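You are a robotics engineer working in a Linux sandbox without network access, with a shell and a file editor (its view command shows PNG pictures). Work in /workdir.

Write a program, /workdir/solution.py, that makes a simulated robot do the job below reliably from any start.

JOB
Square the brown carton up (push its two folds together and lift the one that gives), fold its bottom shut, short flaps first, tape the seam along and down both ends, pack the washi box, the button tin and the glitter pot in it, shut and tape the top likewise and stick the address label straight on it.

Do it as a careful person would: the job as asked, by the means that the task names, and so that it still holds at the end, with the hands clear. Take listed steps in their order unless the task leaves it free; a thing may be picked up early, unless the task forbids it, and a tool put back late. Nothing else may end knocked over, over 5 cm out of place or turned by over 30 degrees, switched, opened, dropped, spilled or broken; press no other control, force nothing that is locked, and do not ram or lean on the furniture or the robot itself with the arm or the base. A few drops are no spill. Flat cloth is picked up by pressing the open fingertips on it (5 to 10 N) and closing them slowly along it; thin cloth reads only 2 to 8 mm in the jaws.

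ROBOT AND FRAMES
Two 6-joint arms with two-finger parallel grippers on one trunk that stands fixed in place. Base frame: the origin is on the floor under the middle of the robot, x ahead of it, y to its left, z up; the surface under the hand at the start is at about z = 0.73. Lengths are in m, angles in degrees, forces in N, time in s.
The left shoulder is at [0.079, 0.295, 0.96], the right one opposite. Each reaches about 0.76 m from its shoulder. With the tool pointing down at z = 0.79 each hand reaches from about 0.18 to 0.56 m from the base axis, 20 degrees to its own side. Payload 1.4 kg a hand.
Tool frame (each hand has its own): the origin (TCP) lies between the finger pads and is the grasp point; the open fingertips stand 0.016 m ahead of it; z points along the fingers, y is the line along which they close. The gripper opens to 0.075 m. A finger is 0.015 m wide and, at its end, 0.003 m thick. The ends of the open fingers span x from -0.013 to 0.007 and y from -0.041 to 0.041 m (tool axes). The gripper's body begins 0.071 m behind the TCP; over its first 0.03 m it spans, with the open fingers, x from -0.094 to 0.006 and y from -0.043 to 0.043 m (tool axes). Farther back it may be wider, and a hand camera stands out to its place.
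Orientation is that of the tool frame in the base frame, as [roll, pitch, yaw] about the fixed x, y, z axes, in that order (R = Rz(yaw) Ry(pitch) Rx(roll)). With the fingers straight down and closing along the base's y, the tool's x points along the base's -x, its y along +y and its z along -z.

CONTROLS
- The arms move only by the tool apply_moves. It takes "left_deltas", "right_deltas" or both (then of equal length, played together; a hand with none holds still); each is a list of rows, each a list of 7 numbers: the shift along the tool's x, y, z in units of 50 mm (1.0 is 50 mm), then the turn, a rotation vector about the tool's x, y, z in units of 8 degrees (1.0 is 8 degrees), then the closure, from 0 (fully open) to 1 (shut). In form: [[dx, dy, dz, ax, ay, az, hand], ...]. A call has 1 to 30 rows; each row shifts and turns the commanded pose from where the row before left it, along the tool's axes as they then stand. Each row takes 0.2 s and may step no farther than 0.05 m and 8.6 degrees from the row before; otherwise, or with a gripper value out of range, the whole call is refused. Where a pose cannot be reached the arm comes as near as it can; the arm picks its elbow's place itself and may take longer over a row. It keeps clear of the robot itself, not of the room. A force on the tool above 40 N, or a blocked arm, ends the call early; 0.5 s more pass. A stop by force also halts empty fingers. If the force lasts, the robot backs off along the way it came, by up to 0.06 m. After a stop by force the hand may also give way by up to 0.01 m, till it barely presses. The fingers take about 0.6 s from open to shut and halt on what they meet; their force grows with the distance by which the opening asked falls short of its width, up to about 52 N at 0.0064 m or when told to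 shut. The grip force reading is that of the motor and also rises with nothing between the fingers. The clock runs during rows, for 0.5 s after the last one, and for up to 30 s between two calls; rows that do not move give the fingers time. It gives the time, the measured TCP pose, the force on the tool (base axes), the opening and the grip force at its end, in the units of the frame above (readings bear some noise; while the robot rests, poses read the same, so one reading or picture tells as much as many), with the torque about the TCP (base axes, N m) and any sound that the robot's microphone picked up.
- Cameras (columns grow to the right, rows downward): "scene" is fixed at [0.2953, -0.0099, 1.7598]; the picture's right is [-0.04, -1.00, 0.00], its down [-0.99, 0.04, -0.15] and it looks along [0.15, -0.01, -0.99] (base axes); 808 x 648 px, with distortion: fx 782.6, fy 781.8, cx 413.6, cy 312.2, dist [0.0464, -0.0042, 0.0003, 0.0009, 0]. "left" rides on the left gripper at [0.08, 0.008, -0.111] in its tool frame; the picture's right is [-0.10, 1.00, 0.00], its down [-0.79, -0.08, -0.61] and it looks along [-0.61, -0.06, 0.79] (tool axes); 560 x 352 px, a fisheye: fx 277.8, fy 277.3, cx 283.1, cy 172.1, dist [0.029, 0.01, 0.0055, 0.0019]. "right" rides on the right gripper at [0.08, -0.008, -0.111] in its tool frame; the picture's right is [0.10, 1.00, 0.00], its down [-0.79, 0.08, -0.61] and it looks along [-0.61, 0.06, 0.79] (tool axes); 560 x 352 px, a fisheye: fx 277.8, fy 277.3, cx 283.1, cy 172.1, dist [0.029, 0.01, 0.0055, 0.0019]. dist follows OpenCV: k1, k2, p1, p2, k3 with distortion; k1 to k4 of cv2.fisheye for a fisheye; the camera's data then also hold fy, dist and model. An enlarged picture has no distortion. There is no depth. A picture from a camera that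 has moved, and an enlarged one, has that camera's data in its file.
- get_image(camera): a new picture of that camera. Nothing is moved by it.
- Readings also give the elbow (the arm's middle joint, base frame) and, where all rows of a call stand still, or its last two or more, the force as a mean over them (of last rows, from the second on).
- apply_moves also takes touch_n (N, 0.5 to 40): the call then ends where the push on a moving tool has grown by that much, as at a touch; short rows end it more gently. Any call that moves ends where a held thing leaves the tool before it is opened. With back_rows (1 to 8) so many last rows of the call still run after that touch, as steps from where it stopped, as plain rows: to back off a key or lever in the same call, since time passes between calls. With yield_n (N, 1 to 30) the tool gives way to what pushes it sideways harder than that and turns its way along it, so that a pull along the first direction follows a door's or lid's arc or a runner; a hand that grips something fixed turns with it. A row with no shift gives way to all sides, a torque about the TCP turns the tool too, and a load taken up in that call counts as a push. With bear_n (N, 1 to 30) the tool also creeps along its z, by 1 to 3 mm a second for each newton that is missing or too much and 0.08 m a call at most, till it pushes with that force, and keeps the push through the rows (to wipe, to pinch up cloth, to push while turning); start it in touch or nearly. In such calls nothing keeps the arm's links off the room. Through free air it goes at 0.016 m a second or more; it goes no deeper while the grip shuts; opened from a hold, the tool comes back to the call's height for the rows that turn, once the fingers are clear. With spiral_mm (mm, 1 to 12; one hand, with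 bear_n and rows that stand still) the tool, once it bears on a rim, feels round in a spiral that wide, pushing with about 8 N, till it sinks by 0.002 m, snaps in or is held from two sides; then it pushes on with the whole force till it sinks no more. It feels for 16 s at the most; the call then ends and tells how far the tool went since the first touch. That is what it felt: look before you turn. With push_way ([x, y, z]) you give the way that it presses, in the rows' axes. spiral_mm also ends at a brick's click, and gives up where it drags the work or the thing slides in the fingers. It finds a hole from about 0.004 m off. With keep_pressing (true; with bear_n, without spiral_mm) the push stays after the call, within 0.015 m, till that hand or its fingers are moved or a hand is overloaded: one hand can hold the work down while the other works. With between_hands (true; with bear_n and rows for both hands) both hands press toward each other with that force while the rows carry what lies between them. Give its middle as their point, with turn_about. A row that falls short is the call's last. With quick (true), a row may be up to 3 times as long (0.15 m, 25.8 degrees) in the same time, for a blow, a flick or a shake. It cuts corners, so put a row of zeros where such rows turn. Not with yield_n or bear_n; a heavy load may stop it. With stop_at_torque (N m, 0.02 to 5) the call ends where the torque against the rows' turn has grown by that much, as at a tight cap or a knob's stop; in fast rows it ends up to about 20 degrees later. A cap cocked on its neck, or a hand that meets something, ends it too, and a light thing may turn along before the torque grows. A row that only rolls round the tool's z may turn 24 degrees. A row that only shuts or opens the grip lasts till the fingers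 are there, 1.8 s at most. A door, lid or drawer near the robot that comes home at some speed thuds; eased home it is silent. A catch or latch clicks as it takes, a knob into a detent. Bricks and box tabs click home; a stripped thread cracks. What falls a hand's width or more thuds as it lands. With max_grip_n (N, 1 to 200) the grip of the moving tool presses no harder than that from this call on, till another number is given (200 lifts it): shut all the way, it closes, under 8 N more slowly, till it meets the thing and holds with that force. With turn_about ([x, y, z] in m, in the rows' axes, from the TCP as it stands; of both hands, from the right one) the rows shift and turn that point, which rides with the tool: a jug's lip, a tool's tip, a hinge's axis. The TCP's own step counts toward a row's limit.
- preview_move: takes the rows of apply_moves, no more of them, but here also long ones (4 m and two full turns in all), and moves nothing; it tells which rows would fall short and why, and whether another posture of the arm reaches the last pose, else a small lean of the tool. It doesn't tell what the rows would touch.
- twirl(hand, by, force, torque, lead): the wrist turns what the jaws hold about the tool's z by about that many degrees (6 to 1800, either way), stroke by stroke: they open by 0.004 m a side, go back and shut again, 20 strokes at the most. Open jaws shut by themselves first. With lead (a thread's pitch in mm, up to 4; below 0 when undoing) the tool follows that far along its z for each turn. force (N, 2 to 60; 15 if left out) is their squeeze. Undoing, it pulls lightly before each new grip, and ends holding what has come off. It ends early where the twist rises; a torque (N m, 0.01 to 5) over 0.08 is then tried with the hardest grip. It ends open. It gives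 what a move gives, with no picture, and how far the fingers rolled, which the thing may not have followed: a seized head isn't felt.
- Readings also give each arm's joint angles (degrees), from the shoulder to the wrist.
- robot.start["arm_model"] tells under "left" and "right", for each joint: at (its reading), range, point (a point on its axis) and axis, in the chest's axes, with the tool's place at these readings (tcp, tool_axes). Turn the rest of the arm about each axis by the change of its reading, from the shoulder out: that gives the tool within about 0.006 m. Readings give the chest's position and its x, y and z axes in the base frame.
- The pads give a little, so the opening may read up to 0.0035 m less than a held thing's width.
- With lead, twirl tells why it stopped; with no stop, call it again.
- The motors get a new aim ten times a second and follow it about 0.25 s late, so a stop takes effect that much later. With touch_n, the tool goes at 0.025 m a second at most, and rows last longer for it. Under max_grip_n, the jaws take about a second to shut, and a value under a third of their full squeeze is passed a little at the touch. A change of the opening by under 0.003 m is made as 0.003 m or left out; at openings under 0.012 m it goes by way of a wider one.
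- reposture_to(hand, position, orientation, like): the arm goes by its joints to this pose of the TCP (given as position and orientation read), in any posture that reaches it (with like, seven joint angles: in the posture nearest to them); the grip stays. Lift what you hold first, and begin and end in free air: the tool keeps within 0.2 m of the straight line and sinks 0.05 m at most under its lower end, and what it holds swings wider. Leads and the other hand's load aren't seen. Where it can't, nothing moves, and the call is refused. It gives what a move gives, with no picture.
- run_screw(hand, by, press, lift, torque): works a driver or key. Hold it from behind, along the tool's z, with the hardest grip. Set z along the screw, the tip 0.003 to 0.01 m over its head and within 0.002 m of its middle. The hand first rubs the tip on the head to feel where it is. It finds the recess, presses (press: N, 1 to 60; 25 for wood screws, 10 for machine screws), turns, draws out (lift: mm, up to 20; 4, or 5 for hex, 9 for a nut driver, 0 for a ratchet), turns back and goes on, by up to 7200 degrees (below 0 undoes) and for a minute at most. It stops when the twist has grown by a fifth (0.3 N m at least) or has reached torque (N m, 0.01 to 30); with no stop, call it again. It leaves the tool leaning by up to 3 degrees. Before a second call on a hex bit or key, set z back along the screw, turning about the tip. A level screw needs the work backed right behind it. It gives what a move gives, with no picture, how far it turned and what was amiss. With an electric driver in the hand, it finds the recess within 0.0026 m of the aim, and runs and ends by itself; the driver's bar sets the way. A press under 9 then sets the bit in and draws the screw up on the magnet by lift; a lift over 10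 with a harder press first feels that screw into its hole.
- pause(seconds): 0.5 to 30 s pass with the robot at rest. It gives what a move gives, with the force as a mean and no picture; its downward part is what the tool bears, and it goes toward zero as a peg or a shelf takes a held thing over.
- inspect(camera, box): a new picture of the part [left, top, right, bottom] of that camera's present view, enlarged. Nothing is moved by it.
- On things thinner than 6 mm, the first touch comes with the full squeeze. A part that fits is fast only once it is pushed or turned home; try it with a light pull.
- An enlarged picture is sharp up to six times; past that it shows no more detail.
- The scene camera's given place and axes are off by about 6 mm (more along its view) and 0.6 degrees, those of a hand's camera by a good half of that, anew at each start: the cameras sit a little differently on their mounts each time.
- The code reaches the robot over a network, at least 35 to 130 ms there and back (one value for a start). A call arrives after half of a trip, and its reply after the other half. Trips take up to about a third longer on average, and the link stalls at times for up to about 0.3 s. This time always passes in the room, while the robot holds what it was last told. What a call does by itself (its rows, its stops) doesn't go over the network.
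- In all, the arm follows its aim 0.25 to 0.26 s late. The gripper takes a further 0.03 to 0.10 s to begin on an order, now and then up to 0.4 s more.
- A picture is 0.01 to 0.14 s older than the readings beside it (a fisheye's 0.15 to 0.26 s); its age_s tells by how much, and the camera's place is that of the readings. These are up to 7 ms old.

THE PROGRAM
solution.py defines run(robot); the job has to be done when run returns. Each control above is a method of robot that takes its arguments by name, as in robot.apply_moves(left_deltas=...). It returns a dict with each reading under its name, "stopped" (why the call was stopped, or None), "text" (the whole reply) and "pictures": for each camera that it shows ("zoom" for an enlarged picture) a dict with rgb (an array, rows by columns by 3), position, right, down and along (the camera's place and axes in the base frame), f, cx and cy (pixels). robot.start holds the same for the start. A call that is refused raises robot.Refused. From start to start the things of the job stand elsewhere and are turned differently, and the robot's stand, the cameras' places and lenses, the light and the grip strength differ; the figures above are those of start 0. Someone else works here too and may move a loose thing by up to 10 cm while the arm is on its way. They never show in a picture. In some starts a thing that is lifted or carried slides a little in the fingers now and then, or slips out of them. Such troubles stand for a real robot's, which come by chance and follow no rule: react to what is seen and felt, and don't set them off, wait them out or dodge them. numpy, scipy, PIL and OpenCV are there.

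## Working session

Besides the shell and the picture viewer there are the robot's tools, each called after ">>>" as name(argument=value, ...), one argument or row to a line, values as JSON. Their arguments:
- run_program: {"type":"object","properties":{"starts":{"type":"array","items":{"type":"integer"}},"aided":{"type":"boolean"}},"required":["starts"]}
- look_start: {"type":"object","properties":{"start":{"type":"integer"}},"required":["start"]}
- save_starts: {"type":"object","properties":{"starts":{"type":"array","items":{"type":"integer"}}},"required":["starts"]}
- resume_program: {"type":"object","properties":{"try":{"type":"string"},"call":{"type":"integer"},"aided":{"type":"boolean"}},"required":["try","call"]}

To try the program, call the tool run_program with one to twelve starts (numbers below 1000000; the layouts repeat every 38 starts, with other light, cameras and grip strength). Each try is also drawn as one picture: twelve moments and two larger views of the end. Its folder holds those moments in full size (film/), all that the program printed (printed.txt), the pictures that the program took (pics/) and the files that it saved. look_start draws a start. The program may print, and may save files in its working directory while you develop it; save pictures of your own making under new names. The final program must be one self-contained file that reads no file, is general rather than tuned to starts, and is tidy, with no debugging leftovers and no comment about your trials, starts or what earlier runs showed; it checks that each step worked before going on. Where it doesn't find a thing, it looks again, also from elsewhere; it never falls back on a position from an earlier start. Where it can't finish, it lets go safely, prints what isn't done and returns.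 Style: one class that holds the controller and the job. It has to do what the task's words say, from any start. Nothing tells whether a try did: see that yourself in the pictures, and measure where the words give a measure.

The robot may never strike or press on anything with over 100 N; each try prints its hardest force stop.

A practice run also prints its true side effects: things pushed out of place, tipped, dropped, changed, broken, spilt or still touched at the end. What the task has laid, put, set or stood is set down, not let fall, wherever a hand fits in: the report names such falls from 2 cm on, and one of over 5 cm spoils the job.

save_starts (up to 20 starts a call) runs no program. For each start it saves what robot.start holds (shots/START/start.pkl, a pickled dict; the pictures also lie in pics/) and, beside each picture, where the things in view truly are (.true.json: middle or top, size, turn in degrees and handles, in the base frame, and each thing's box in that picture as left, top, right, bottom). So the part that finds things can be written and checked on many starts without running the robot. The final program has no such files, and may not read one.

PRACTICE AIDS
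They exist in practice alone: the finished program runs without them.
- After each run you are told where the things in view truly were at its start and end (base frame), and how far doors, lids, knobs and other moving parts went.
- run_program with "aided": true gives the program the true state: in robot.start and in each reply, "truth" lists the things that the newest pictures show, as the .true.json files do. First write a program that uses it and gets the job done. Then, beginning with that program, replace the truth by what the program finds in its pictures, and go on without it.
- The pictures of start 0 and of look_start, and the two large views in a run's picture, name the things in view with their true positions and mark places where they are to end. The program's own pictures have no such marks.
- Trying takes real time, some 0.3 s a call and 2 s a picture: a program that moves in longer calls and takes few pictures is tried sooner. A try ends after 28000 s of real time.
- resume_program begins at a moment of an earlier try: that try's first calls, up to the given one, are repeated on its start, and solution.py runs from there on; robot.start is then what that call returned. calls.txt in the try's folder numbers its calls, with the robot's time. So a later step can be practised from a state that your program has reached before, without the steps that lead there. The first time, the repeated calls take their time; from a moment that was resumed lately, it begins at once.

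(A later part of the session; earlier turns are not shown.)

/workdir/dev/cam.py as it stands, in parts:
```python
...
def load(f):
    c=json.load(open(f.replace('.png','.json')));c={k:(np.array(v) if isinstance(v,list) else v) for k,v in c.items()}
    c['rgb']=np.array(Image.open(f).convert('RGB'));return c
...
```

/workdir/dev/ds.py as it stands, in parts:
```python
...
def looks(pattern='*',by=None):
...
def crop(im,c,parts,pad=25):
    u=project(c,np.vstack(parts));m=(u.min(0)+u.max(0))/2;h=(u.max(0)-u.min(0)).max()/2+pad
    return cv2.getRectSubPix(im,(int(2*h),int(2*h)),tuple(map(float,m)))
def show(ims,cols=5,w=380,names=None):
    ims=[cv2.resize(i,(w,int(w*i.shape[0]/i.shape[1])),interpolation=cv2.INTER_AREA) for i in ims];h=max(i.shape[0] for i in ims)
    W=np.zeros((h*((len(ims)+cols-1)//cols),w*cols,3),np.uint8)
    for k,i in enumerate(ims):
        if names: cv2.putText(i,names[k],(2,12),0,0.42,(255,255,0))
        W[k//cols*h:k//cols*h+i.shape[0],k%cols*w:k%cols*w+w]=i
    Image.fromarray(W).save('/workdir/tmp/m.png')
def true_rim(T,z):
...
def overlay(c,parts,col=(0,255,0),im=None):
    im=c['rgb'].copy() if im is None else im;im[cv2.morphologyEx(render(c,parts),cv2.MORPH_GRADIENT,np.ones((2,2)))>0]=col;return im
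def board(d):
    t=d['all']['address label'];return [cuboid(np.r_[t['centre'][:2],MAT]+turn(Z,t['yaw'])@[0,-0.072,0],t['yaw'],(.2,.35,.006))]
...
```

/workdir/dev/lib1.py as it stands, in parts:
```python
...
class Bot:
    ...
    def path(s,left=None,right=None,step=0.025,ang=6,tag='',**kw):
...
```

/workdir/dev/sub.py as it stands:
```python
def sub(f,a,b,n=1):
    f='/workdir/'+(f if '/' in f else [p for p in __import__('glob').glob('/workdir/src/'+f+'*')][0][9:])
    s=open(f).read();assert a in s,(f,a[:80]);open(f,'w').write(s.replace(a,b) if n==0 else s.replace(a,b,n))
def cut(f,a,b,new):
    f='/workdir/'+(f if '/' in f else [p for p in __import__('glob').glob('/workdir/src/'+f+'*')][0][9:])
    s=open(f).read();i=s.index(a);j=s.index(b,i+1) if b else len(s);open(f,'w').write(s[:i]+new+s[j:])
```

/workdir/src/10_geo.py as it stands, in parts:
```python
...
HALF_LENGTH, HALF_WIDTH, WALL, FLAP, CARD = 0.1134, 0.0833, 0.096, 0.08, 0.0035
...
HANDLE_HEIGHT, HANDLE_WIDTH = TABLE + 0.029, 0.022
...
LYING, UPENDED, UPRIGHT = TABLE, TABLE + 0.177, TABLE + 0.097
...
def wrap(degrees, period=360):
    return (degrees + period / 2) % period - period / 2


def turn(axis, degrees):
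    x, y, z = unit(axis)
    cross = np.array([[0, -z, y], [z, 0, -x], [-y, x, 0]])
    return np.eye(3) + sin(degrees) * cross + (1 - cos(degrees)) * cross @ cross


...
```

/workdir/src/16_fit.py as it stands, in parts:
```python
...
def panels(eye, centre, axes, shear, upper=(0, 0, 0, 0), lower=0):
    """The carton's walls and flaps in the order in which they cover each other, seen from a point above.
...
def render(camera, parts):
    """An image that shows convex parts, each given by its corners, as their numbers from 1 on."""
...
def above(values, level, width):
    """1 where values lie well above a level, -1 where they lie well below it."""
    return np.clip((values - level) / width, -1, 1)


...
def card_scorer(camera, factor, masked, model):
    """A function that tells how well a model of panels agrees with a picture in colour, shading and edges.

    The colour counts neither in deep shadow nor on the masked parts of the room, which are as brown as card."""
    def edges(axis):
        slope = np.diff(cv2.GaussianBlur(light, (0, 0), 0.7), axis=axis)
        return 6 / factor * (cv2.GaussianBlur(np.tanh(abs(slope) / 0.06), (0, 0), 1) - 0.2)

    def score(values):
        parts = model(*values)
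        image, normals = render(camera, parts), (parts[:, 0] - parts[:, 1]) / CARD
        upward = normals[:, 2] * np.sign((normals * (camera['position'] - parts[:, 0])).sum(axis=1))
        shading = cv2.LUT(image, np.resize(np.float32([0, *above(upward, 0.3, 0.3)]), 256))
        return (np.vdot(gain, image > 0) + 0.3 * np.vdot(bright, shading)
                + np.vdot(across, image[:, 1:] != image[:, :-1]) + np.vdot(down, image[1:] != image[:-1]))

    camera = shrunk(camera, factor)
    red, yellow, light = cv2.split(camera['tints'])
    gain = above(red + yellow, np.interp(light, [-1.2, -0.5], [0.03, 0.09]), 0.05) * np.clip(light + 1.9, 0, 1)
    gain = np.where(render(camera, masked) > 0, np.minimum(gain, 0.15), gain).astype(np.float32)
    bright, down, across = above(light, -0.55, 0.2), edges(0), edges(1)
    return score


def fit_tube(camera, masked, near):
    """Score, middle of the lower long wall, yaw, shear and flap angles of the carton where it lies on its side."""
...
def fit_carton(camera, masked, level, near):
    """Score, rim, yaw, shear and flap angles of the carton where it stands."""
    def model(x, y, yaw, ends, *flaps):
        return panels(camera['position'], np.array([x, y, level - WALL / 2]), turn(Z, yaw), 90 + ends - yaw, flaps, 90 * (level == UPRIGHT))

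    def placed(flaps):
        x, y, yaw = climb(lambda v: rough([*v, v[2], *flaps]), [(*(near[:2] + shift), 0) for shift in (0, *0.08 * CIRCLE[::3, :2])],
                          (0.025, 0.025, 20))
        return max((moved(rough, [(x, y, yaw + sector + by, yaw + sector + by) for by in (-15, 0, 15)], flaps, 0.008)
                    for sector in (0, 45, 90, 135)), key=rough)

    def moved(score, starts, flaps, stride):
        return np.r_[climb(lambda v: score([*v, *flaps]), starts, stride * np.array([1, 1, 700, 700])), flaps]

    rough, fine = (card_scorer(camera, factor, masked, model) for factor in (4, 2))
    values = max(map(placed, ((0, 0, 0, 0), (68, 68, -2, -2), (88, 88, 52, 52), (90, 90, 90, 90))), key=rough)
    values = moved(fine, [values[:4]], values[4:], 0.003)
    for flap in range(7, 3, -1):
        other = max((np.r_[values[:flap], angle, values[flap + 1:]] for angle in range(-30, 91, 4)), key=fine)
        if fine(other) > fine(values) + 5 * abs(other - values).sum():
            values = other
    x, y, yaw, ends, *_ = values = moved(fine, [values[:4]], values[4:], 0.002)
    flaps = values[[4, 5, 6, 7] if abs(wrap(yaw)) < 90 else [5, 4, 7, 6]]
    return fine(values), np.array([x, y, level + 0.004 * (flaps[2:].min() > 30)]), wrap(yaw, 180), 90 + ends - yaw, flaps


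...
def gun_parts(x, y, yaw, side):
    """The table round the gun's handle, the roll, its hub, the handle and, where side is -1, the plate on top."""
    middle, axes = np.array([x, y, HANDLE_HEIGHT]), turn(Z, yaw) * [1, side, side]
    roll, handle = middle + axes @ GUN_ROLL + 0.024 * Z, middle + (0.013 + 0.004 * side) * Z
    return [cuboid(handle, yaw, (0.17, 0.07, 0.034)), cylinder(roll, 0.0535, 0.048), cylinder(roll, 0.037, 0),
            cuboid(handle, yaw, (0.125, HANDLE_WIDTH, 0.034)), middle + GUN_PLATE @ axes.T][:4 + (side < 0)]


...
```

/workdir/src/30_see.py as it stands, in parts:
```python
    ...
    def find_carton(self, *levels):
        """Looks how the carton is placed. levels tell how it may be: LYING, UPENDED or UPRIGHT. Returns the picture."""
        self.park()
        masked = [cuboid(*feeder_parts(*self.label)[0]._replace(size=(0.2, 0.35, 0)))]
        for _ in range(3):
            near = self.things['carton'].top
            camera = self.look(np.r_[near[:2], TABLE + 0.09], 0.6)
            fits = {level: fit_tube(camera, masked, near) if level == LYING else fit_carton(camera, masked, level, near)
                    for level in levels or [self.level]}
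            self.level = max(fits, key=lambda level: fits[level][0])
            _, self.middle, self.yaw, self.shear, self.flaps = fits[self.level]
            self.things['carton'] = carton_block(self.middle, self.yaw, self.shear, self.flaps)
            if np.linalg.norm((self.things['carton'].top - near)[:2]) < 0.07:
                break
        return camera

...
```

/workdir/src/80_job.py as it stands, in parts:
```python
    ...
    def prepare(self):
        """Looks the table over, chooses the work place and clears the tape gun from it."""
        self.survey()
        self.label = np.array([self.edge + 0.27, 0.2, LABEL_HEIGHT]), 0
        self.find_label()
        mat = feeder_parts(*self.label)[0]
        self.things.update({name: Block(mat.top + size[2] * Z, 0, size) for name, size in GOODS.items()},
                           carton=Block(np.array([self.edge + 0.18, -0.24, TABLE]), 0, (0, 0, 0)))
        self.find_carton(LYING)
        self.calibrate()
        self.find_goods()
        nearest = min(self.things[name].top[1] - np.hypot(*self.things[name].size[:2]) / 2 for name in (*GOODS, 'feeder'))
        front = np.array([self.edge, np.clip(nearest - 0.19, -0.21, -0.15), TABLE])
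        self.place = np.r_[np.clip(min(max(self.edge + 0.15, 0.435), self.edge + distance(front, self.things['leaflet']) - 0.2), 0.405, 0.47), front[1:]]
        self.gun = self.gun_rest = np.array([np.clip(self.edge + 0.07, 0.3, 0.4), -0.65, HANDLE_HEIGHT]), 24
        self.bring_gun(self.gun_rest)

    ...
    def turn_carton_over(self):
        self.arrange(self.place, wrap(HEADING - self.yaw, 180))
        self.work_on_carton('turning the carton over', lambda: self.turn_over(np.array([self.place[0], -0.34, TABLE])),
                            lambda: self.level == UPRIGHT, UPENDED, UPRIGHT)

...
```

```bash
cd /workdir && sed -i 's#runs/$1\*/log.txt#runs/$1/log.txt#' dev/sm && cat dev/ds.py && python3 - <<'E'
import pickle,glob,os
f=open('runs/087_start18/looks.pkl','rb');L=[]
try:
    while 1:L.append(pickle.load(f))
except EOFError:pass
P=sorted(glob.glob('runs/087_start18/pics/*.png'))
print(len(L),len(P))
P=[p for p in P if not os.path.basename(p).startswith('000')]
for l,p in list(zip(L,P))[-26:]: print(l['n'],l['by'][0],os.path.basename(p),end='; ')
E
```

```text
# dataset access: for d in looks('076*','find_carton'): d['camera'] (developed), d['T'] (truth by name)
import sys,glob,pickle,os,json,time
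sys.path.insert(0,'/workdir/dev');import cam
from PIL import Image
for _f in sorted(glob.glob('/workdir/src/1*.py')): exec(open(_f).read())
np.set_printoptions(precision=3,suppress=True,linewidth=200)
def records(run):
    f=open(run+'/looks.pkl','rb');R=[]
    try:
        while True: R.append(pickle.load(f))
    except EOFError: pass
    P=sorted(glob.glob(run+'/*.png'),key=lambda p:int(os.path.basename(p).split('_')[0]))
    for d,p in zip(R,P[len(P)-len(R):]): d['file']=p;d['run']=os.path.basename(run);d['T']={t['name']:t for t in d['truth'] or []};d['name']=d['run'].replace('_start','/')+':'+str(d['n'])
    return R
def looks(pattern='*',by=None):
    for run in sorted(glob.glob('/workdir/data/'+pattern)):
        R=records(run);W={}
        for d in R:
            if by and not any(b in list(dict.fromkeys(d['by']))[:2] for b in by.split()): continue
            k=d['cam']
            if k not in W: W[k]=(d.get('wood') or {}).get(k)
            if W[k] is None: W[k]=table_tint(cam.load(R[0]['file'] if k=='scene' else f'{run}/000_{k}.png'))
            c=cam.load(d['file']);c['position']=c['position']-(d.get('eye_error') if k=='scene' and d.get('eye_error') is not None else 0);c['tints']=tints(c['rgb'])-W[k];d['camera']=c
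            yield d
def draw(c,parts,color=(0,255,0),im=None):
    im=c['rgb'].copy() if im is None else im
    for p in parts: cv2.polylines(im,[cv2.convexHull((project(c,p)*16).astype(np.int32))],True,color,1,cv2.LINE_AA,4)
    return im
def crop(im,c,parts,pad=25):
    u=project(c,np.vstack(parts));m=(u.min(0)+u.max(0))/2;h=(u.max(0)-u.min(0)).max()/2+pad
    return cv2.getRectSubPix(im,(int(2*h),int(2*h)),tuple(map(float,m)))
def show(ims,cols=5,w=380,names=None):
    ims=[cv2.resize(i,(w,int(w*i.shape[0]/i.shape[1])),interpolation=cv2.INTER_AREA) for i in ims];h=max(i.shape[0] for i in ims)
    W=np.zeros((h*((len(ims)+cols-1)//cols),w*cols,3),np.uint8)
    for k,i in enumerate(ims):
        if names: cv2.putText(i,names[k],(2,12),0,0.42,(255,255,0))
        W[k//cols*h:k//cols*h+i.shape[0],k%cols*w:k%cols*w+w]=i
    Image.fromarray(W).save('/workdir/tmp/m.png')
def true_rim(T,z):
    c=[];ref=T['brown carton inside']['top'] if 'brown carton inside' in T else None
    if 'brown carton inside' in T: t=T['brown carton inside'];c=[(np.array(t['top']),t['yaw'])]
    W={n:np.array(t['centre']) for n,t in T.items() if n=='brown carton' or n.startswith('brown') and(n.endswith('wall') or n.endswith('flap'))}
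    if ref is None: ref=np.mean(list(W.values()),0)
    for n,t in T.items():
        if n=='brown carton': yaw=t['yaw'];d=0.0817*turn(Z,yaw)@Y
        elif n.startswith('brown') and n.endswith('wall'):
            v=np.array(t['centre'])-t['pivot'];yaw=np.degrees(np.arctan2(v[1],v[0]));d=turn(Z,yaw)@Y*(0.0817 if 'back' in n else 0.1117);yaw+=0 if 'back' in n else 90
        else: continue
        c.append((min((np.array(t['centre'])+k*d for k in(1,-1)),key=lambda p:np.linalg.norm((p-ref)[:2])),yaw))
    if not c: return np.full(3,np.nan),np.nan
    return np.r_[np.mean([p for p,_ in c],0)[:2],z],wrap(c[0][1]+90,180)
def overlay(c,parts,col=(0,255,0),im=None):
    im=c['rgb'].copy() if im is None else im;im[cv2.morphologyEx(render(c,parts),cv2.MORPH_GRADIENT,np.ones((2,2)))>0]=col;return im
def board(d):
    t=d['all']['address label'];return [cuboid(np.r_[t['centre'][:2],MAT]+turn(Z,t['yaw'])@[0,-0.072,0],t['yaw'],(.2,.35,.006))]
def shot(s,k='scene'):
    c=cam.load(f'/workdir/shots/{s}/pics/000_{k}.png');c['tints']=tints(c['rgb'])-table_tint(c)
    return c,{t['name']:t for q in('left','right','scene') for t in json.load(open(f'/workdir/shots/{s}/pics/000_{q}.true.json'))['things']},{t['name'] for t in json.load(open(f'/workdir/shots/{s}/pics/000_{k}.true.json'))['things']}
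def states(run):
    f=open(glob.glob(f'/workdir/runs/{run}/state.pkl')[0],'rb');R={}
    try:
        while True: n,d,r=pickle.load(f);d['now']=r;R[n]=d
    except EOFError: pass
    return R
def rpose(r,h): return np.array(r[h+'_position']),Rotation.from_euler('xyz',r[h+'_orientation'],degrees=True).as_matrix()
mm=lambda v:np.round(np.array(v)*1000).astype(int)
70 73
313 peek 358_right.png; 315 find_thing 360_zoom.png; 318 peek 363_right.png; 320 find_label 366_zoom.png; 321 find_thing 367_zoom.png; 322 find_thing 368_zoom.png; 323 find_carton 369_zoom.png; 324 find_carton 370_zoom.png; 328 take 374_left.png; 342 find_carton 389_zoom.png; 346 take 393_right.png; 349 find_carton 396_zoom.png; 353 take 400_right.png; 371 peek 419_right.png; 373 find_label 421_zoom.png; 374 find_thing 422_zoom.png; 375 find_carton 423_zoom.png; 376 find_carton 424_zoom.png; 377 find_carton 426_zoom.png; 381 take 430_left.png; 395 find_carton 444_zoom.png; 399 take 449_right.png; 402 find_carton 452_zoom.png; 406 take 456_right.png; 424 peek 475_right.png; 426 find_carton 477_zoom.png; 
```

```bash
cd /workdir && cat > tmp/a.py <<'E'
exec(open('/workdir/dev/ds.py').read())
ims=[];N=[]
for d in looks('087_start18','find_carton'):
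    if d['n'] in (290,291,292,293,294,295,296,297,298,323,324,376):
        c=d['camera'];t=true_rim(d['all'],UPRIGHT);near=d['things']['carton'][0]
        r=fit_carton(c,board(d),UPRIGHT,near)
        def model(x, y, yaw, ends, *flaps): return panels(c['position'], np.array([x, y, UPRIGHT - WALL / 2]), turn(Z, yaw), 90 + ends - yaw, flaps, 90)
        fine=card_scorer(c,2,board(d),model)
        print(d['n'],near,r,'true',t,fine([*t[0][:2],t[1],t[1],0,0,0,0]))
        ims.append(overlay(c,model(*r[1][:2],r[2],r[3]-90+r[2],*r[4])));N.append(str(d['n']))
show(ims,4,380,N)
E
OMP_NUM_THREADS=1 python3 tmp/a.py
```

```text
291 [ 0.435 -0.34   0.907] (np.float32(10894.861), array([ 0.435, -0.34 ,  0.827]), np.float64(3.905487057289079), np.float64(90.32349768594581), array([0., 2., 0., 0.])) true (array([ 0.437, -0.341,  0.827]), 3.0) 9101.664
323 [ 0.435 -0.34   0.907] (np.float32(8388.306), array([ 0.476, -0.411,  0.827]), np.float64(1.6192553843445836), np.float64(157.74371182662622), array([-30.,   0.,   0.,   0.])) true (array([ 0.429, -0.343,  0.827]), 2.0) 6239.6323
324 [ 0.476 -0.411  0.896] (np.float32(8674.62), array([ 0.477, -0.413,  0.827]), np.float64(1.4176913927342554), np.float64(158.3235234472919), array([-30.,   0.,   0.,   0.])) true (array([ 0.429, -0.343,  0.827]), 2.0) 6514.378
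376 [ 0.483 -0.499  0.907] (np.float32(7502.948), array([ 0.464, -0.616,  0.827]), np.float64(3.213251227167106), np.float64(87.74152650061932), array([0., 0., 0., 0.])) true (array([ 0.46 , -0.391,  0.827]), 1.0) 9413.922
```

View /workdir/tmp/m.png

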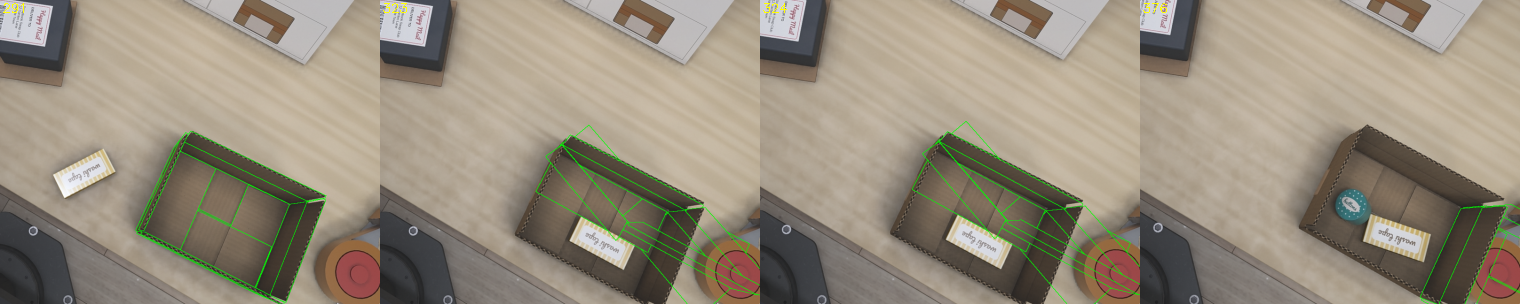

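```bash
cd /workdir && ls dev data | tr '\n' ' '; cat > tmp/a.py <<'E'
exec(open('/workdir/dev/ds.py').read())
seen=set()
for d in looks('08*','find_carton'):
    if d['run'] in seen or d['level'] not in(UPENDED,UPRIGHT) or 'red tape gun' not in d['T']: continue
    c=d['camera'];t=true_rim(d['all'],d['level']);g=d['T']['red tape gun']
    if 'handles' not in g: continue
    seen.add(d['run'])
    im=render(c,gun_parts(*g['handles'][0][:2],g['yaw'],1));cm=render(c,panels(c['position'],t[0]-WALL/2*Z,turn(Z,t[1]),90,(90,)*4,90))>0
    T=c['tints'];out=[d['run']]
    for nm,m in(('card',cm),('roll',(im==2)&~cm),('hub',(im==3)&~cm)):
        if m.sum()>50: out+= [nm,np.percentile(T[m][:,0],[5,50,97]).round(2),np.percentile(T[m][:,0]+T[m][:,1],[5,50,97]).round(2)]
    print(*out)
E
OMP_NUM_THREADS=1 python3 tmp/a.py
```

```text
data: 076_start13 076_start5 077_start0 077_start12 077_start13 077_start18 077_start22 077_start5 081_start0 081_start12 081_start13 081_start18 081_start22 081_start5 082_start0 083_start5 084_start0 085_start0 085_start12 085_start13 085_start18 085_start22 085_start5 086_start1 086_start12 086_start13 086_start18 086_start31 086_start5 087_start1 087_start12 087_start18 087_start26 087_start31 087_start7  dev: aik.py cam.py caps.py dry.py dry2.py ds.py edges.json geo.py keep.sh kin.py lay.py lg lg2 lib0.py lib1.py mk.sh mk2.sh mont.py roll.py sm sub.py wrap.py wrap_ctx9.py 
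```

```bash
cd /workdir && cat > tmp/a.py <<'E'
exec(open('/workdir/dev/ds.py').read())
seen=set()
for d in looks('08[5-7]*','find_carton'):
    if d['run'] in seen or d['level'] not in(UPRIGHT,): continue
    c=d['camera'];t=true_rim(d['all'],d['level']);g=d['gun']
    seen.add(d['run'])
    im=render(c,gun_parts(*g[0][:2],g[1],1));cm=render(c,panels(c['position'],t[0]-WALL/2*Z,turn(Z,t[1]),90,(0,)*4,90))>0
    T=c['tints'];out=[d['run'],np.round(c['position'],2)]
    for nm,m in(('card',cm),('roll',(im==2)&~cm),('hub',(im==3)&~cm)):
        if m.sum()>50: out+= [nm,np.percentile(T[m][:,0]+T[m][:,1],[5,50,97]).round(2)]
    print(*out)
E
OMP_NUM_THREADS=1 python3 tmp/a.py
```

```text
085_start0 [ 0.29 -0.02  1.76] card [0.03 0.11 0.26] roll [0.31 0.46 0.55] hub [0.43 0.5  0.53]
085_start22 [ 0.28 -0.2   1.7 ] card [0.03 0.11 0.18] roll [-0.01  0.36  0.7 ] hub [0.47 0.58 0.79]
086_start13 [ 0.08 -0.76  1.37] card [0.08 0.22 0.32] roll [-0.01  0.6   0.8 ] hub [0.62 0.7  0.82]
087_start1 [ 0.19 -0.72  1.47] card [0.07 0.17 0.29]
087_start18 [ 0.33 -0.2   1.76] card [0.01 0.09 0.14] roll [0.03 0.49 0.65] hub [0.44 0.5  0.61]
087_start26 [0.33 0.28 1.8 ] card [0.02 0.12 0.28]
087_start31 [ 0.41 -0.39  1.73] card [0.01 0.11 0.17] roll [-0.2   0.24  0.47] hub [0.26 0.32 0.47]
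```

```bash
cd /workdir && cat > tmp/e.py <<'E'
exec(open('/workdir/dev/sub.py').read())
sub('16','''    gain = np.where(render(camera, masked) > 0, np.minimum(gain, 0.15), gain).astype(np.float32)
''','''    gain = np.where(render(camera, masked) > 0, np.minimum(gain, 0.15), gain) * (red + yellow < 0.4)
    gain = np.where(ndimage.binary_fill_holes(cv2.blur(gain, (3, 3)) > 0), np.maximum(gain, 0), gain).astype(np.float32)
''')
sub('16','turn(Z, yaw), 90 + ends - yaw, flaps,','turn(Z, yaw), 90 + np.clip(ends - yaw, -25, 25), flaps,')
sub('16','wrap(yaw, 180), 90 + ends - yaw, flaps','wrap(yaw, 180), 90 + np.clip(ends - yaw, -25, 25), flaps')
E
cp src/16_fit.py tmp/16_old.py; python3 tmp/e.py
cat > dev/bc.py <<'E'
# benchmark of the carton fit: bc.py PATTERN [every]
exec(open('/workdir/dev/ds.py').read())
from multiprocessing import Pool
every=int(sys.argv[2]) if len(sys.argv)>2 else 1
def one(run):
    out=[]
    for k,d in enumerate(looks(run,'find_carton')):
        if k%every or 'brown carton inside' not in d['all']: continue
        I=d['all']['brown carton inside'];z=I['top'][2];lv=UPRIGHT if z<0.745 else UPENDED if z>0.895 else None
        if lv is None or d.get('level') in(None,LYING) and z<.8: continue
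        t=true_rim(d['T'],lv)
        if np.isnan(t[1]): continue
        c=d['camera'];near=d['things']['carton'][0]
        if np.linalg.norm((near-t[0])[:2])>0.1: continue
        g=d['gun'];r=fit_carton(c,board(d)+gun_parts(*g[0][:2],g[1],1)[1:],lv,near)
        out.append((d['name'],lv==UPRIGHT,np.linalg.norm((r[1]-t[0])[:2])*1000,wrap(r[2]-t[1],180),r[3],r[4]))
    return out
R=sum(Pool(2).map(one,[os.path.basename(p) for p in sorted(glob.glob('/workdir/data/'+sys.argv[1]))],1),[])
e=np.array([r[2] for r in R]);a=np.abs([r[3] for r in R]);print(len(R),'mm',np.percentile(e,[50,90,99]),'deg',np.percentile(a,[50,90,99]))
for r in R:
    if r[2]>10 or abs(r[3])>4: print(r[0],r[1],round(r[2]),round(r[3],1),round(r[4]),r[5])
E
time OMP_NUM_THREADS=1 python3 dev/bc.py '08[5-7]*'
```

```text
248 mm [ 2.927  6.1   66.722] deg [0.351 1.236 6.502]
085/5:139 False 29 -0.5 69 [ 2. -2.  0.  0.]
085/5:147 False 47 -1.2 65 [ 18. -10.   2.  18.]
085/5:156 False 48 -1.7 65 [10.  6.  6.  0.]
085/5:164 False 46 -1.5 65 [14. -2.  2. 10.]
085/5:172 False 58 -4.3 65 [10. 14. 10.  2.]
085/5:180 False 54 -3.8 65 [14. 10.  6.  6.]
085/5:188 False 53 -3.7 65 [14. 10.  6.  6.]
085/5:196 False 66 -6.4 65 [10. 18. 10.  6.]
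085/5:204 False 67 -6.7 65 [10. 18. 10.  6.]
085/5:212 False 68 -7.9 65 [10. 18. 10.  6.]
085/5:220 False 71 -6.6 65 [ 6. 18. 10.  6.]
086/12:103 False 11 0.2 84 [ 2. -2.  2.  2.]
086/13:100 False 11 0.0 83 [ 2. -2. -2.  2.]
087/1:106 False 12 -0.2 84 [2. 0. 0. 2.]
087/12:122 False 13 0.0 82 [ 2. -2.  2.  2.]
087/18:103 False 12 -0.1 80 [2. 0. 0. 2.]
087/26:109 False 14 0.2 76 [0. 2. 0. 2.]
087/31:118 False 18 -0.9 78 [ 2. -2.  0.  2.]
087/7:108 False 22 0.9 70 [0. 0. 0. 2.]
real	2m50.172s
user	5m14.927s
sys	0m1.640s
```

```bash
cd /workdir && dev/sm 087_start1 "^ (carton|trouble|wall)|stopped" | tail -36 | cut -c1-100 | sed 's/B \[90,90,90,90\]//'
```

```text
 wall 90  T [0,0,1,-1] [0.453,-0.15,0.901] 105.0 90
 wall 90  T [0,0,1,-1] [0.484,-0.141,0.953] 109.0 64
 wall 90  T [0,0,1,-1] [0.396,-0.334,0.809] 94.0 31
 wall 90  T [0,0,1,-1] [0.431,-0.342,0.738] 92.0 90
 carton T [431 -346] 2 92 [0 0 0 0] err [0 -4] 0.1
 carton T [431 -346] 2 91 [0 0 0 0] err [0 -4] -0.0
 carton T [431 -346] 2 91 [0 0 0 0] err [0 -4] -0.1
 wall 90  T [0,0,0,-1] [0.428,-0.344,0.738] 91.0 90
 wall 90  T [0,0,0,-1] [0.422,-0.344,0.738] 91.0 90
 carton T [422 -348] 1 91 [2 0 -2 0] err [0 -4] -0.3
 carton T [422 -348] 1 92 [0 0 -2 0] err [0 -4] -0.4
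 carton T [422 -348] 1 92 [0 0 -2 0] err [0 -5] -0.4
 carton T [422 -348] 1 92 [0 0 -2 0] err [0 -4] -0.4
 wall 90  T [0,0,0,-1] [0.419,-0.343,0.738] 91.0 90
 wall 90  T [0,0,0,-1] [0.415,-0.343,0.738] 91.0 90
 carton T [414 -347] 1 91 [0 0 -2 0] err [-1 -4] -0.0
 carton T [414 -347] 1 92 [2 0 -2 0] err [-1 -3] -0.2
 carton T [415 -347] 1 92 [0 0 -2 0] err [0 -3] -0.1
 wall 90  T [0,0,0,-1] [0.417,-0.343,0.738] 92.0 90
 wall 90  T [0,0,0,-1] [0.418,-0.343,0.738] 92.0 90
 carton T [418 -347] 2 91 [2 0 -2 0] err [-1 -4] -0.4
 wall 90  T [0,0,0,-1] [0.418,-0.348,0.738] 92.0 90
 wall 90  T [0,0,0,-1] [0.433,-0.149,0.738] 107.0 90
 carton T [433 -153] 17 91 [0 0 -2 0] err [-1 -5] -0.6
 wall 90  T [110,114,-1,-1] [0.433,-0.15,0.738] 106.0 90
 wall 90  T [64,67,-1,-3] [0.437,-0.15,0.738] 105.0 90
 carton T [438 -154] 14 91 [-30 68 -2 -2] err [1 -4] -0.6
 wall 90  T [112,122,-1,-3] [0.441,-0.152,0.738] 104.0 90
 wall 90  T [66,73,0,-3] [0.442,-0.152,0.738] 103.0 90
 carton T [442 -156] 13 91 [-30 62 -2 -2] err [0 -4] -0.4
 wall 90  T [111,122,-1,-3] [0.443,-0.153,0.738] 103.0 90
 wall 90  T [66,74,0,-3] [0.445,-0.153,0.738] 102.0 90
 carton T [446 -157] 12 91 [-30 66 -2 -2] err [1 -4] -0.4
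 wall 90  T [111,121,-1,-3] [0.445,-0.153,0.738] 102.0 90
 wall 90  T [66,74,0,-3] [0.448,-0.153,0.738] 101.0 90
 carton T [448 -157] 11 91 [-30 66 -2 -2] err [1 -3] -0.2
```

```bash
cd /workdir && cat > tmp/a.py <<'E'
exec(open('/workdir/dev/ds.py').read())
ims=[];N=[]
for run,pick in(('087_start1',[-1]),('087_start7',[4]),('085_start5',[6])):
  D=list(looks(run,'find_carton'))
  for d in [x for x in D if x['n'] in (108,139) and run!='087_start1'] or [D[-1]]:
        z=d['all']['brown carton inside']['top'][2];lv=UPRIGHT if z<0.745 else UPENDED
        c=d['camera'];t=true_rim(d['all'],lv);near=d['things']['carton'][0]
        r=fit_carton(c,board(d),lv,near)
        def model(x, y, yaw, ends, *flaps): return panels(c['position'], np.array([x, y, lv - WALL / 2]), turn(Z, yaw), 90 + ends - yaw, flaps, 90*(lv==UPRIGHT))
        print(d['n'],r[1:],'true',t)
        m=model(*r[1][:2],r[2],r[3]-90+r[2],*r[4])
        ims+=[crop(c['rgb'],c,m),crop(overlay(c,m),c,m)];N+=[d['name']]*2
show(ims,6,260,N)
E
OMP_NUM_THREADS=1 python3 tmp/a.py
```

```text
483 (array([ 0.448, -0.158,  0.827]), np.float64(10.680986164770815), np.float64(90.83120948508021), array([70., 68., -2., -2.])) true (array([ 0.448, -0.154,  0.827]), 11.0)
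108 (array([ 0.456, -0.183,  0.907]), np.float64(2.936098522504281), np.float64(70.41143421671526), array([0., 0., 0., 2.])) true (array([ 0.457, -0.18 ,  0.907]), 2.0)
139 (array([ 0.398, -0.152,  0.907]), np.float64(1.4646221289673207), np.float64(69.30338560926396), array([ 2., -2.,  0.,  0.])) true (array([ 0.4  , -0.14 ,  0.907]), 2.0)
```

View /workdir/tmp/m.png

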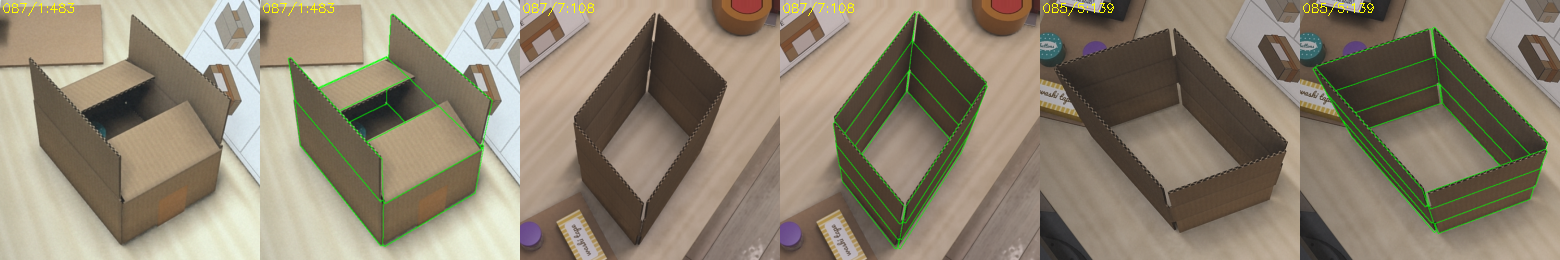

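```bash
cd /workdir && cat > tmp/e.py <<'E'
exec(open('/workdir/dev/sub.py').read())
cut('16','    gain = np.where(render(camera, masked) > 0','    return score\n\n\ndef fit_tube','''    counts = (render(camera, masked) == 0) & (red + yellow < 0.4)
    gain = np.where(ndimage.binary_fill_holes(cv2.blur(gain * counts, (3, 3)) > 0), np.maximum(gain, 0), gain)
    gain = np.where(counts, gain, np.minimum(gain, 0.15)).astype(np.float32)
    bright, down, across = counts * above(light, -0.55, 0.2), edges(0), edges(1)
''')
sub('16','''    def model(x, y, yaw, ends, *flaps):
        return panels(camera['position'], np.array([x, y, level - WALL / 2]), turn(Z, yaw), 90 + np.clip(ends - yaw, -25, 25), flaps, 90 * (level == UPRIGHT))
''','''    def shear(yaw, ends):
        return 90 + np.clip(ends - yaw, -35, 35) * (level == UPENDED)

    def model(x, y, yaw, ends, *flaps):
        return panels(camera['position'], np.array([x, y, level - WALL / 2]), turn(Z, yaw), shear(yaw, ends), flaps, 90 * (level == UPRIGHT))
''')
sub('16','90 + np.clip(ends - yaw, -25, 25), flaps','shear(yaw, ends), flaps')
sub('16','for angle in range(-30, 91, 4)','for angle in range(-30 if flap > 5 else -6, 91, 4)')
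sub('30','''size=(0.2, 0.35, 0)))]''','''size=(0.2, 0.35, 0))), *gun_parts(*self.gun[0][:2], self.gun[1], 1)[1:]]''')
sub('80','''        self.gun = self.gun_rest = np.array([np.clip(self.edge + 0.07, 0.3, 0.4), -0.65, HANDLE_HEIGHT]), 24
''','')
sub('80','''        self.label = np.array([self.edge''','''        self.gun = self.gun_rest = np.array([np.clip(self.edge + 0.07, 0.3, 0.4), -0.65, HANDLE_HEIGHT]), 24
        self.label = np.array([self.edge''')
sub('80','''lambda: self.level == UPRIGHT, UPENDED, UPRIGHT)''','''lambda: self.flaps.max() < 45, UPENDED, UPRIGHT)
        self.level = UPRIGHT''')
E
python3 tmp/e.py; grep -n "counts" -B3 -A3 src/16_fit.py | tail -14
python3 - <<'E'
p='/workdir/dev/bc.py';s=open(p).read()
s=s.replace("r[3],r[4]))","r[3],r[4],np.array([d['all'].get(f'brown carton {k} '+('top' if lv==UPRIGHT else 'bottom')+' flap',{}).get('now',np.nan) for k in('left','right','front','back')])))")
s=s.replace("if r[2]>10 or abs(r[3])>4: print(r[0],r[1],round(r[2]),round(r[3],1),round(r[4]),r[5])","if r[2]>10+abs(r[4]-90)*2 or abs(r[3])>4 or max(abs(np.sort(r[5][k:k+2])-np.sort(r[6][k:k+2])).max() for k in(0,2))>15: print(r[0],r[1],round(r[2]),round(r[3],1),round(r[4]),r[5],r[6].round())")
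open(p,'w').write(s)
E
time OMP_NUM_THREADS=1 python3 dev/bc.py '08[5-7]*'
```

```text
63-    def edges(axis):
64-        slope = np.diff(cv2.GaussianBlur(light, (0, 0), 0.7), axis=axis)
65-        return 6 / factor * (cv2.GaussianBlur(np.tanh(abs(slope) / 0.06), (0, 0), 1) - 0.2)
--
75-    camera = shrunk(camera, factor)
76-    red, yellow, light = cv2.split(camera['tints'])
77-    gain = above(red + yellow, np.interp(light, [-1.2, -0.5], [0.03, 0.09]), 0.05) * np.clip(light + 1.9, 0, 1)
78:    counts = (render(camera, masked) == 0) & (red + yellow < 0.4)
79:    gain = np.where(ndimage.binary_fill_holes(cv2.blur(gain * counts, (3, 3)) > 0), np.maximum(gain, 0), gain)
80:    gain = np.where(counts, gain, np.minimum(gain, 0.15)).astype(np.float32)
81:    bright, down, across = counts * above(light, -0.55, 0.2), edges(0), edges(1)
82-    return score
83-
84-
248 mm [ 3.002  6.629 66.524] deg [0.366 1.186 2.358]
085/0:431 True 2 0.4 90 [ 6.  2. 14. -2.] [-0. -1. -1. -6.]
085/5:147 False 65 -6.9 55 [14. 10.  6.  6.] [ 4.  4. -1. -1.]
086/13:391 False 2 0.5 91 [90. 90. 74. 90.] [90. 90. 90. 90.]
086/13:701 True 1 -0.6 90 [90. 90. 86. 74.] [90. 90. 90. 90.]
086/31:100 False 3 -0.7 90 [90. 70. 90. 50.] [87. 87. 25. 52.]
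086/31:113 False 2 0.3 89 [90. 90. 90. 54.] [87. 88. 18. 53.]
086/31:126 False 5 -0.2 89 [90. 90. 90. 54.] [86. 88. 18. 53.]
087/18:323 True 3 0.8 90 [ 0.  2. 18.  0.] [ 1.  0. -2. -1.]
087/18:324 True 3 0.4 90 [ 0.  2. 18.  0.] [ 1.  0. -2. -1.]
087/18:342 True 3 0.5 90 [ 0.  2. 18.  0.] [ 1.  0. -2. -1.]
087/18:349 True 3 0.9 90 [ 0.  2. 18.  0.] [ 1.  0. -2. -1.]
087/31:208 False 3 0.7 89 [90. 74. 90. 90.] [90. 90. 90. 90.]
087/31:481 True 2 -0.2 90 [ 0. -2. 14. -2.] [ 0. -1. -1. -6.]
real	3m1.270s
user	5m34.698s
sys	0m1.795s
```

```bash
cd /workdir && cat > tmp/a.py <<'E'
exec(open('/workdir/dev/ds.py').read())
ims=[];N=[]
for run in('087_start12','086_start5','086_start13'):
  D=list(looks(run))
  for d in [D[-7],D[-5],D[-3]]:
        ims.append(d['camera']['rgb']);N.append(d['name']+' '+d['by'][0])
  print(D[-1]['all']['red tape gun'])
show(ims,3,440,N)
E
OMP_NUM_THREADS=1 python3 tmp/a.py
```

```text
{'name': 'red tape gun', 'centre': [0.543, -0.635, 0.757], 'size': [0.307, 0.125, 0.058], 'yaw': 127.0, 'tilt': 176, 'foot_top_z': [0.717, 0.798], 'handles': [[0.585, -0.72, 0.751]]}
{'name': 'red tape gun', 'centre': [0.519, -0.61, 0.758], 'size': [0.307, 0.125, 0.058], 'yaw': 139.0, 'tilt': 177, 'foot_top_z': [0.72, 0.796], 'handles': [[0.578, -0.684, 0.753]]}
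{'name': 'red tape gun', 'centre': [0.72, -0.531, 0.776], 'size': [0.307, 0.125, 0.058], 'yaw': 138.0, 'tilt': 90, 'foot_top_z': [0.696, 0.855], 'handles': [[0.787, -0.593, 0.748]]}
```

View /workdir/tmp/m.png

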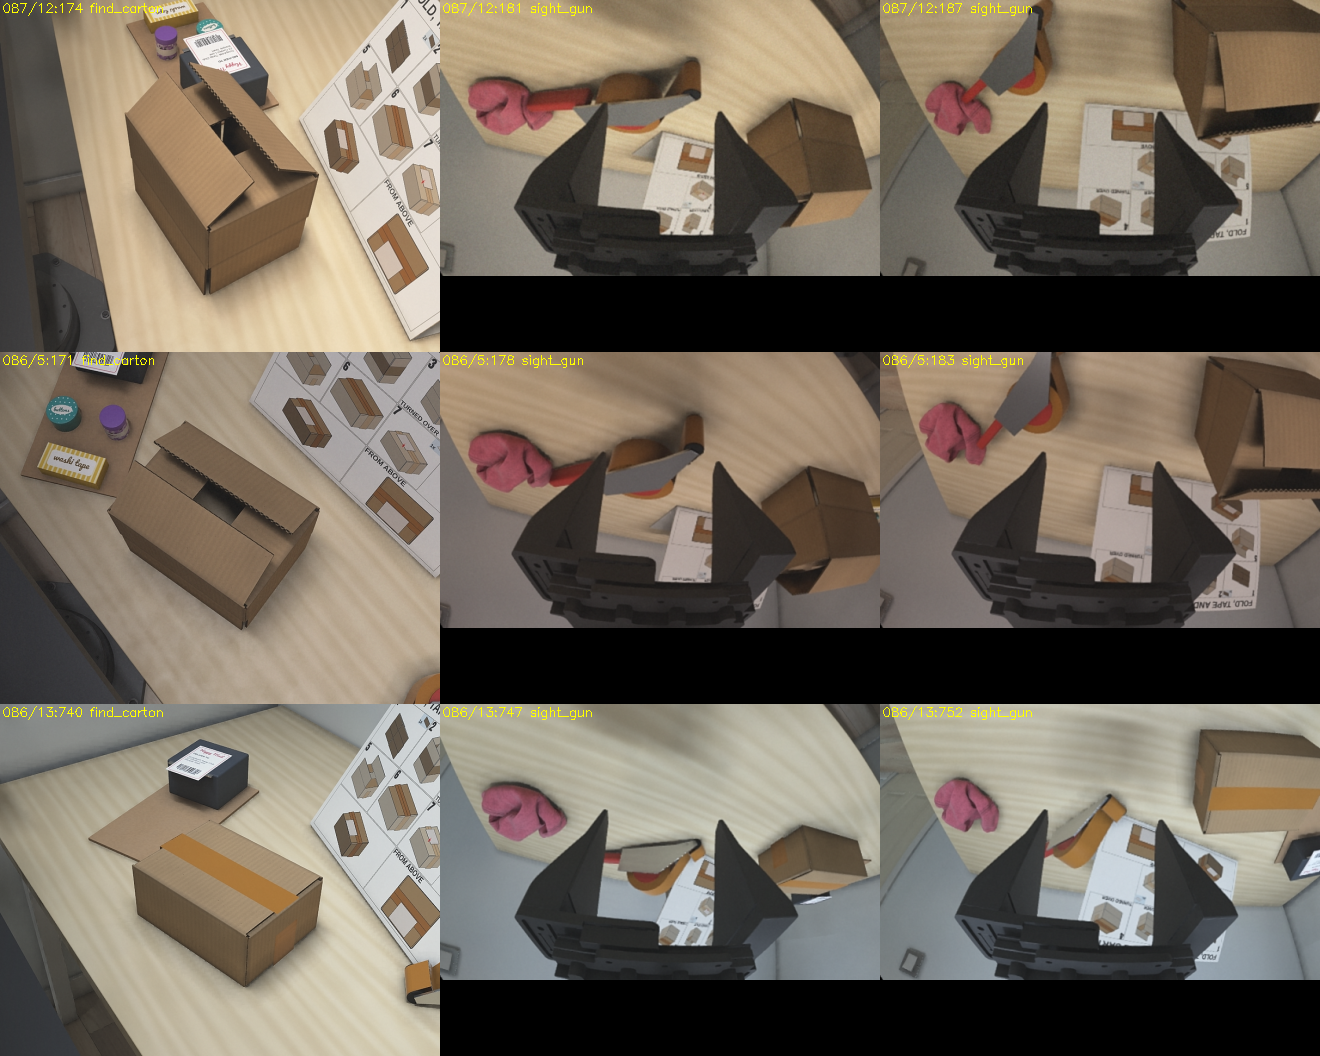

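```bash
cd /workdir && for s in 31 26 18 1 7; do echo == $s; dev/sm 087_start$s "^ (trouble|taped|LABEL|packed|draw|label plan)|stopped" 130 | tr '\n' ';'; echo; done; grep -h leant runs/087_start{31,26,1,7}/log.txt | awk '{print $3, $(NF-1)}' | sort | awk '{n[$1]++; if($2>m[$1])m[$1]=$2} END{for(k in n)print k,n[k],m[k]}'
```

```text
== 31
 taped True [1.0, 1.0, 0.0] 0; taped True [1.0, 1.0, 0.0] 0; packed washi box True;344 630 take:sh l [554 182 816] e [5 -1 -5] [0 -1 0] F [-2 1 -2] o 32 m 29 stopped in row 5 (left hand): the held thing left the t; packed button tin False; packed button tin True;436 814 rise:li r [426 -96 861] e [3 3 -86] [1 -1 0] F [-2 -1 -1] o 11 m 9 stopped in row 2 (right hand): the held thing left the ; packed glitter pot False; packed glitter pot True; taped True [1.0, 1.0, 0.0] 0;596 1147 tape_half:sh r [447 -624 894] e [8 3 -18] [1 -3 0] F [1 0 0] o 0 m 12 stopped in row 4 (right hand): the held thing left ; trouble taping stopped in row 4 (right hand): the held thing left the tool; the comma; taped False [0.0] 0; taped True [1.0, 1.0, 0.0] 12; label plan ('left', (0, 0, 1), 20, ([0.47, -0.21, 0.73]), (195.6368255032993), -1); LABEL (([19, -8]), (-0.5)) 0.79 true [20 -8 9] 0.4 12; LABEL (([-1, 1]), (0.3)) 0.75 true [1 1 5] 1.4 2;
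== 26
 taped True [1.0, 1.0, 1.0] 0; taped True [1.0, 1.0, 1.0] 0; packed washi box False; packed button tin True;420 814 take:sh r [410 -125 824] e [5 1 -5] [1 -1 0] F [0 0 0] o 21 m 19 stopped in row 5 (right hand): the held thing left the to; packed glitter pot False; packed glitter pot True; taped True [1.0, 1.0, 1.0] 0; taped True [1.0, 1.0, 1.0] 0; label plan ('left', (30, 0, np.int64(1)), 20, ([0.45, -0.15, 0.73]), (195.90939812293544), np.int64(1)); LABEL (([4, 11]), (0.0)) 0.57 true [4 3 5] -0.9 1; LABEL (([2, 5]), (1.0)) 0.53 true [3 -4 5] 0.1 1;
== 18
 taped True [1.0, 1.0, 0.66] 0; taped True [1.0, 1.0, 1.0] 0; packed washi box False; packed button tin True; packed glitter pot True;431 858 slide:th l [494 -335 755] e [84 -296 -44] [-25 -23 17] F [6 -1 3] o 0 m 62 stopped in row 6 (left hand): the arm was block;431 858 slide:th r [412 -620 796] e [-69 -314 -3] [-3 5 -26] F [-3 4 -1] o 0 m 39 stopped in row 6 (left hand): the arm was blocke;
== 1
 taped True [1.0, 1.0, 1.0] 0; taped True [1.0, 1.0, 1.0] 0; packed washi box False; packed button tin False; packed button tin True; packed glitter pot True;
== 7
 taped True [1.0, 1.0, 1.0] 0; taped True [1.0, 1.0, 1.0] 0;
fold_long:mo 14 15
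```

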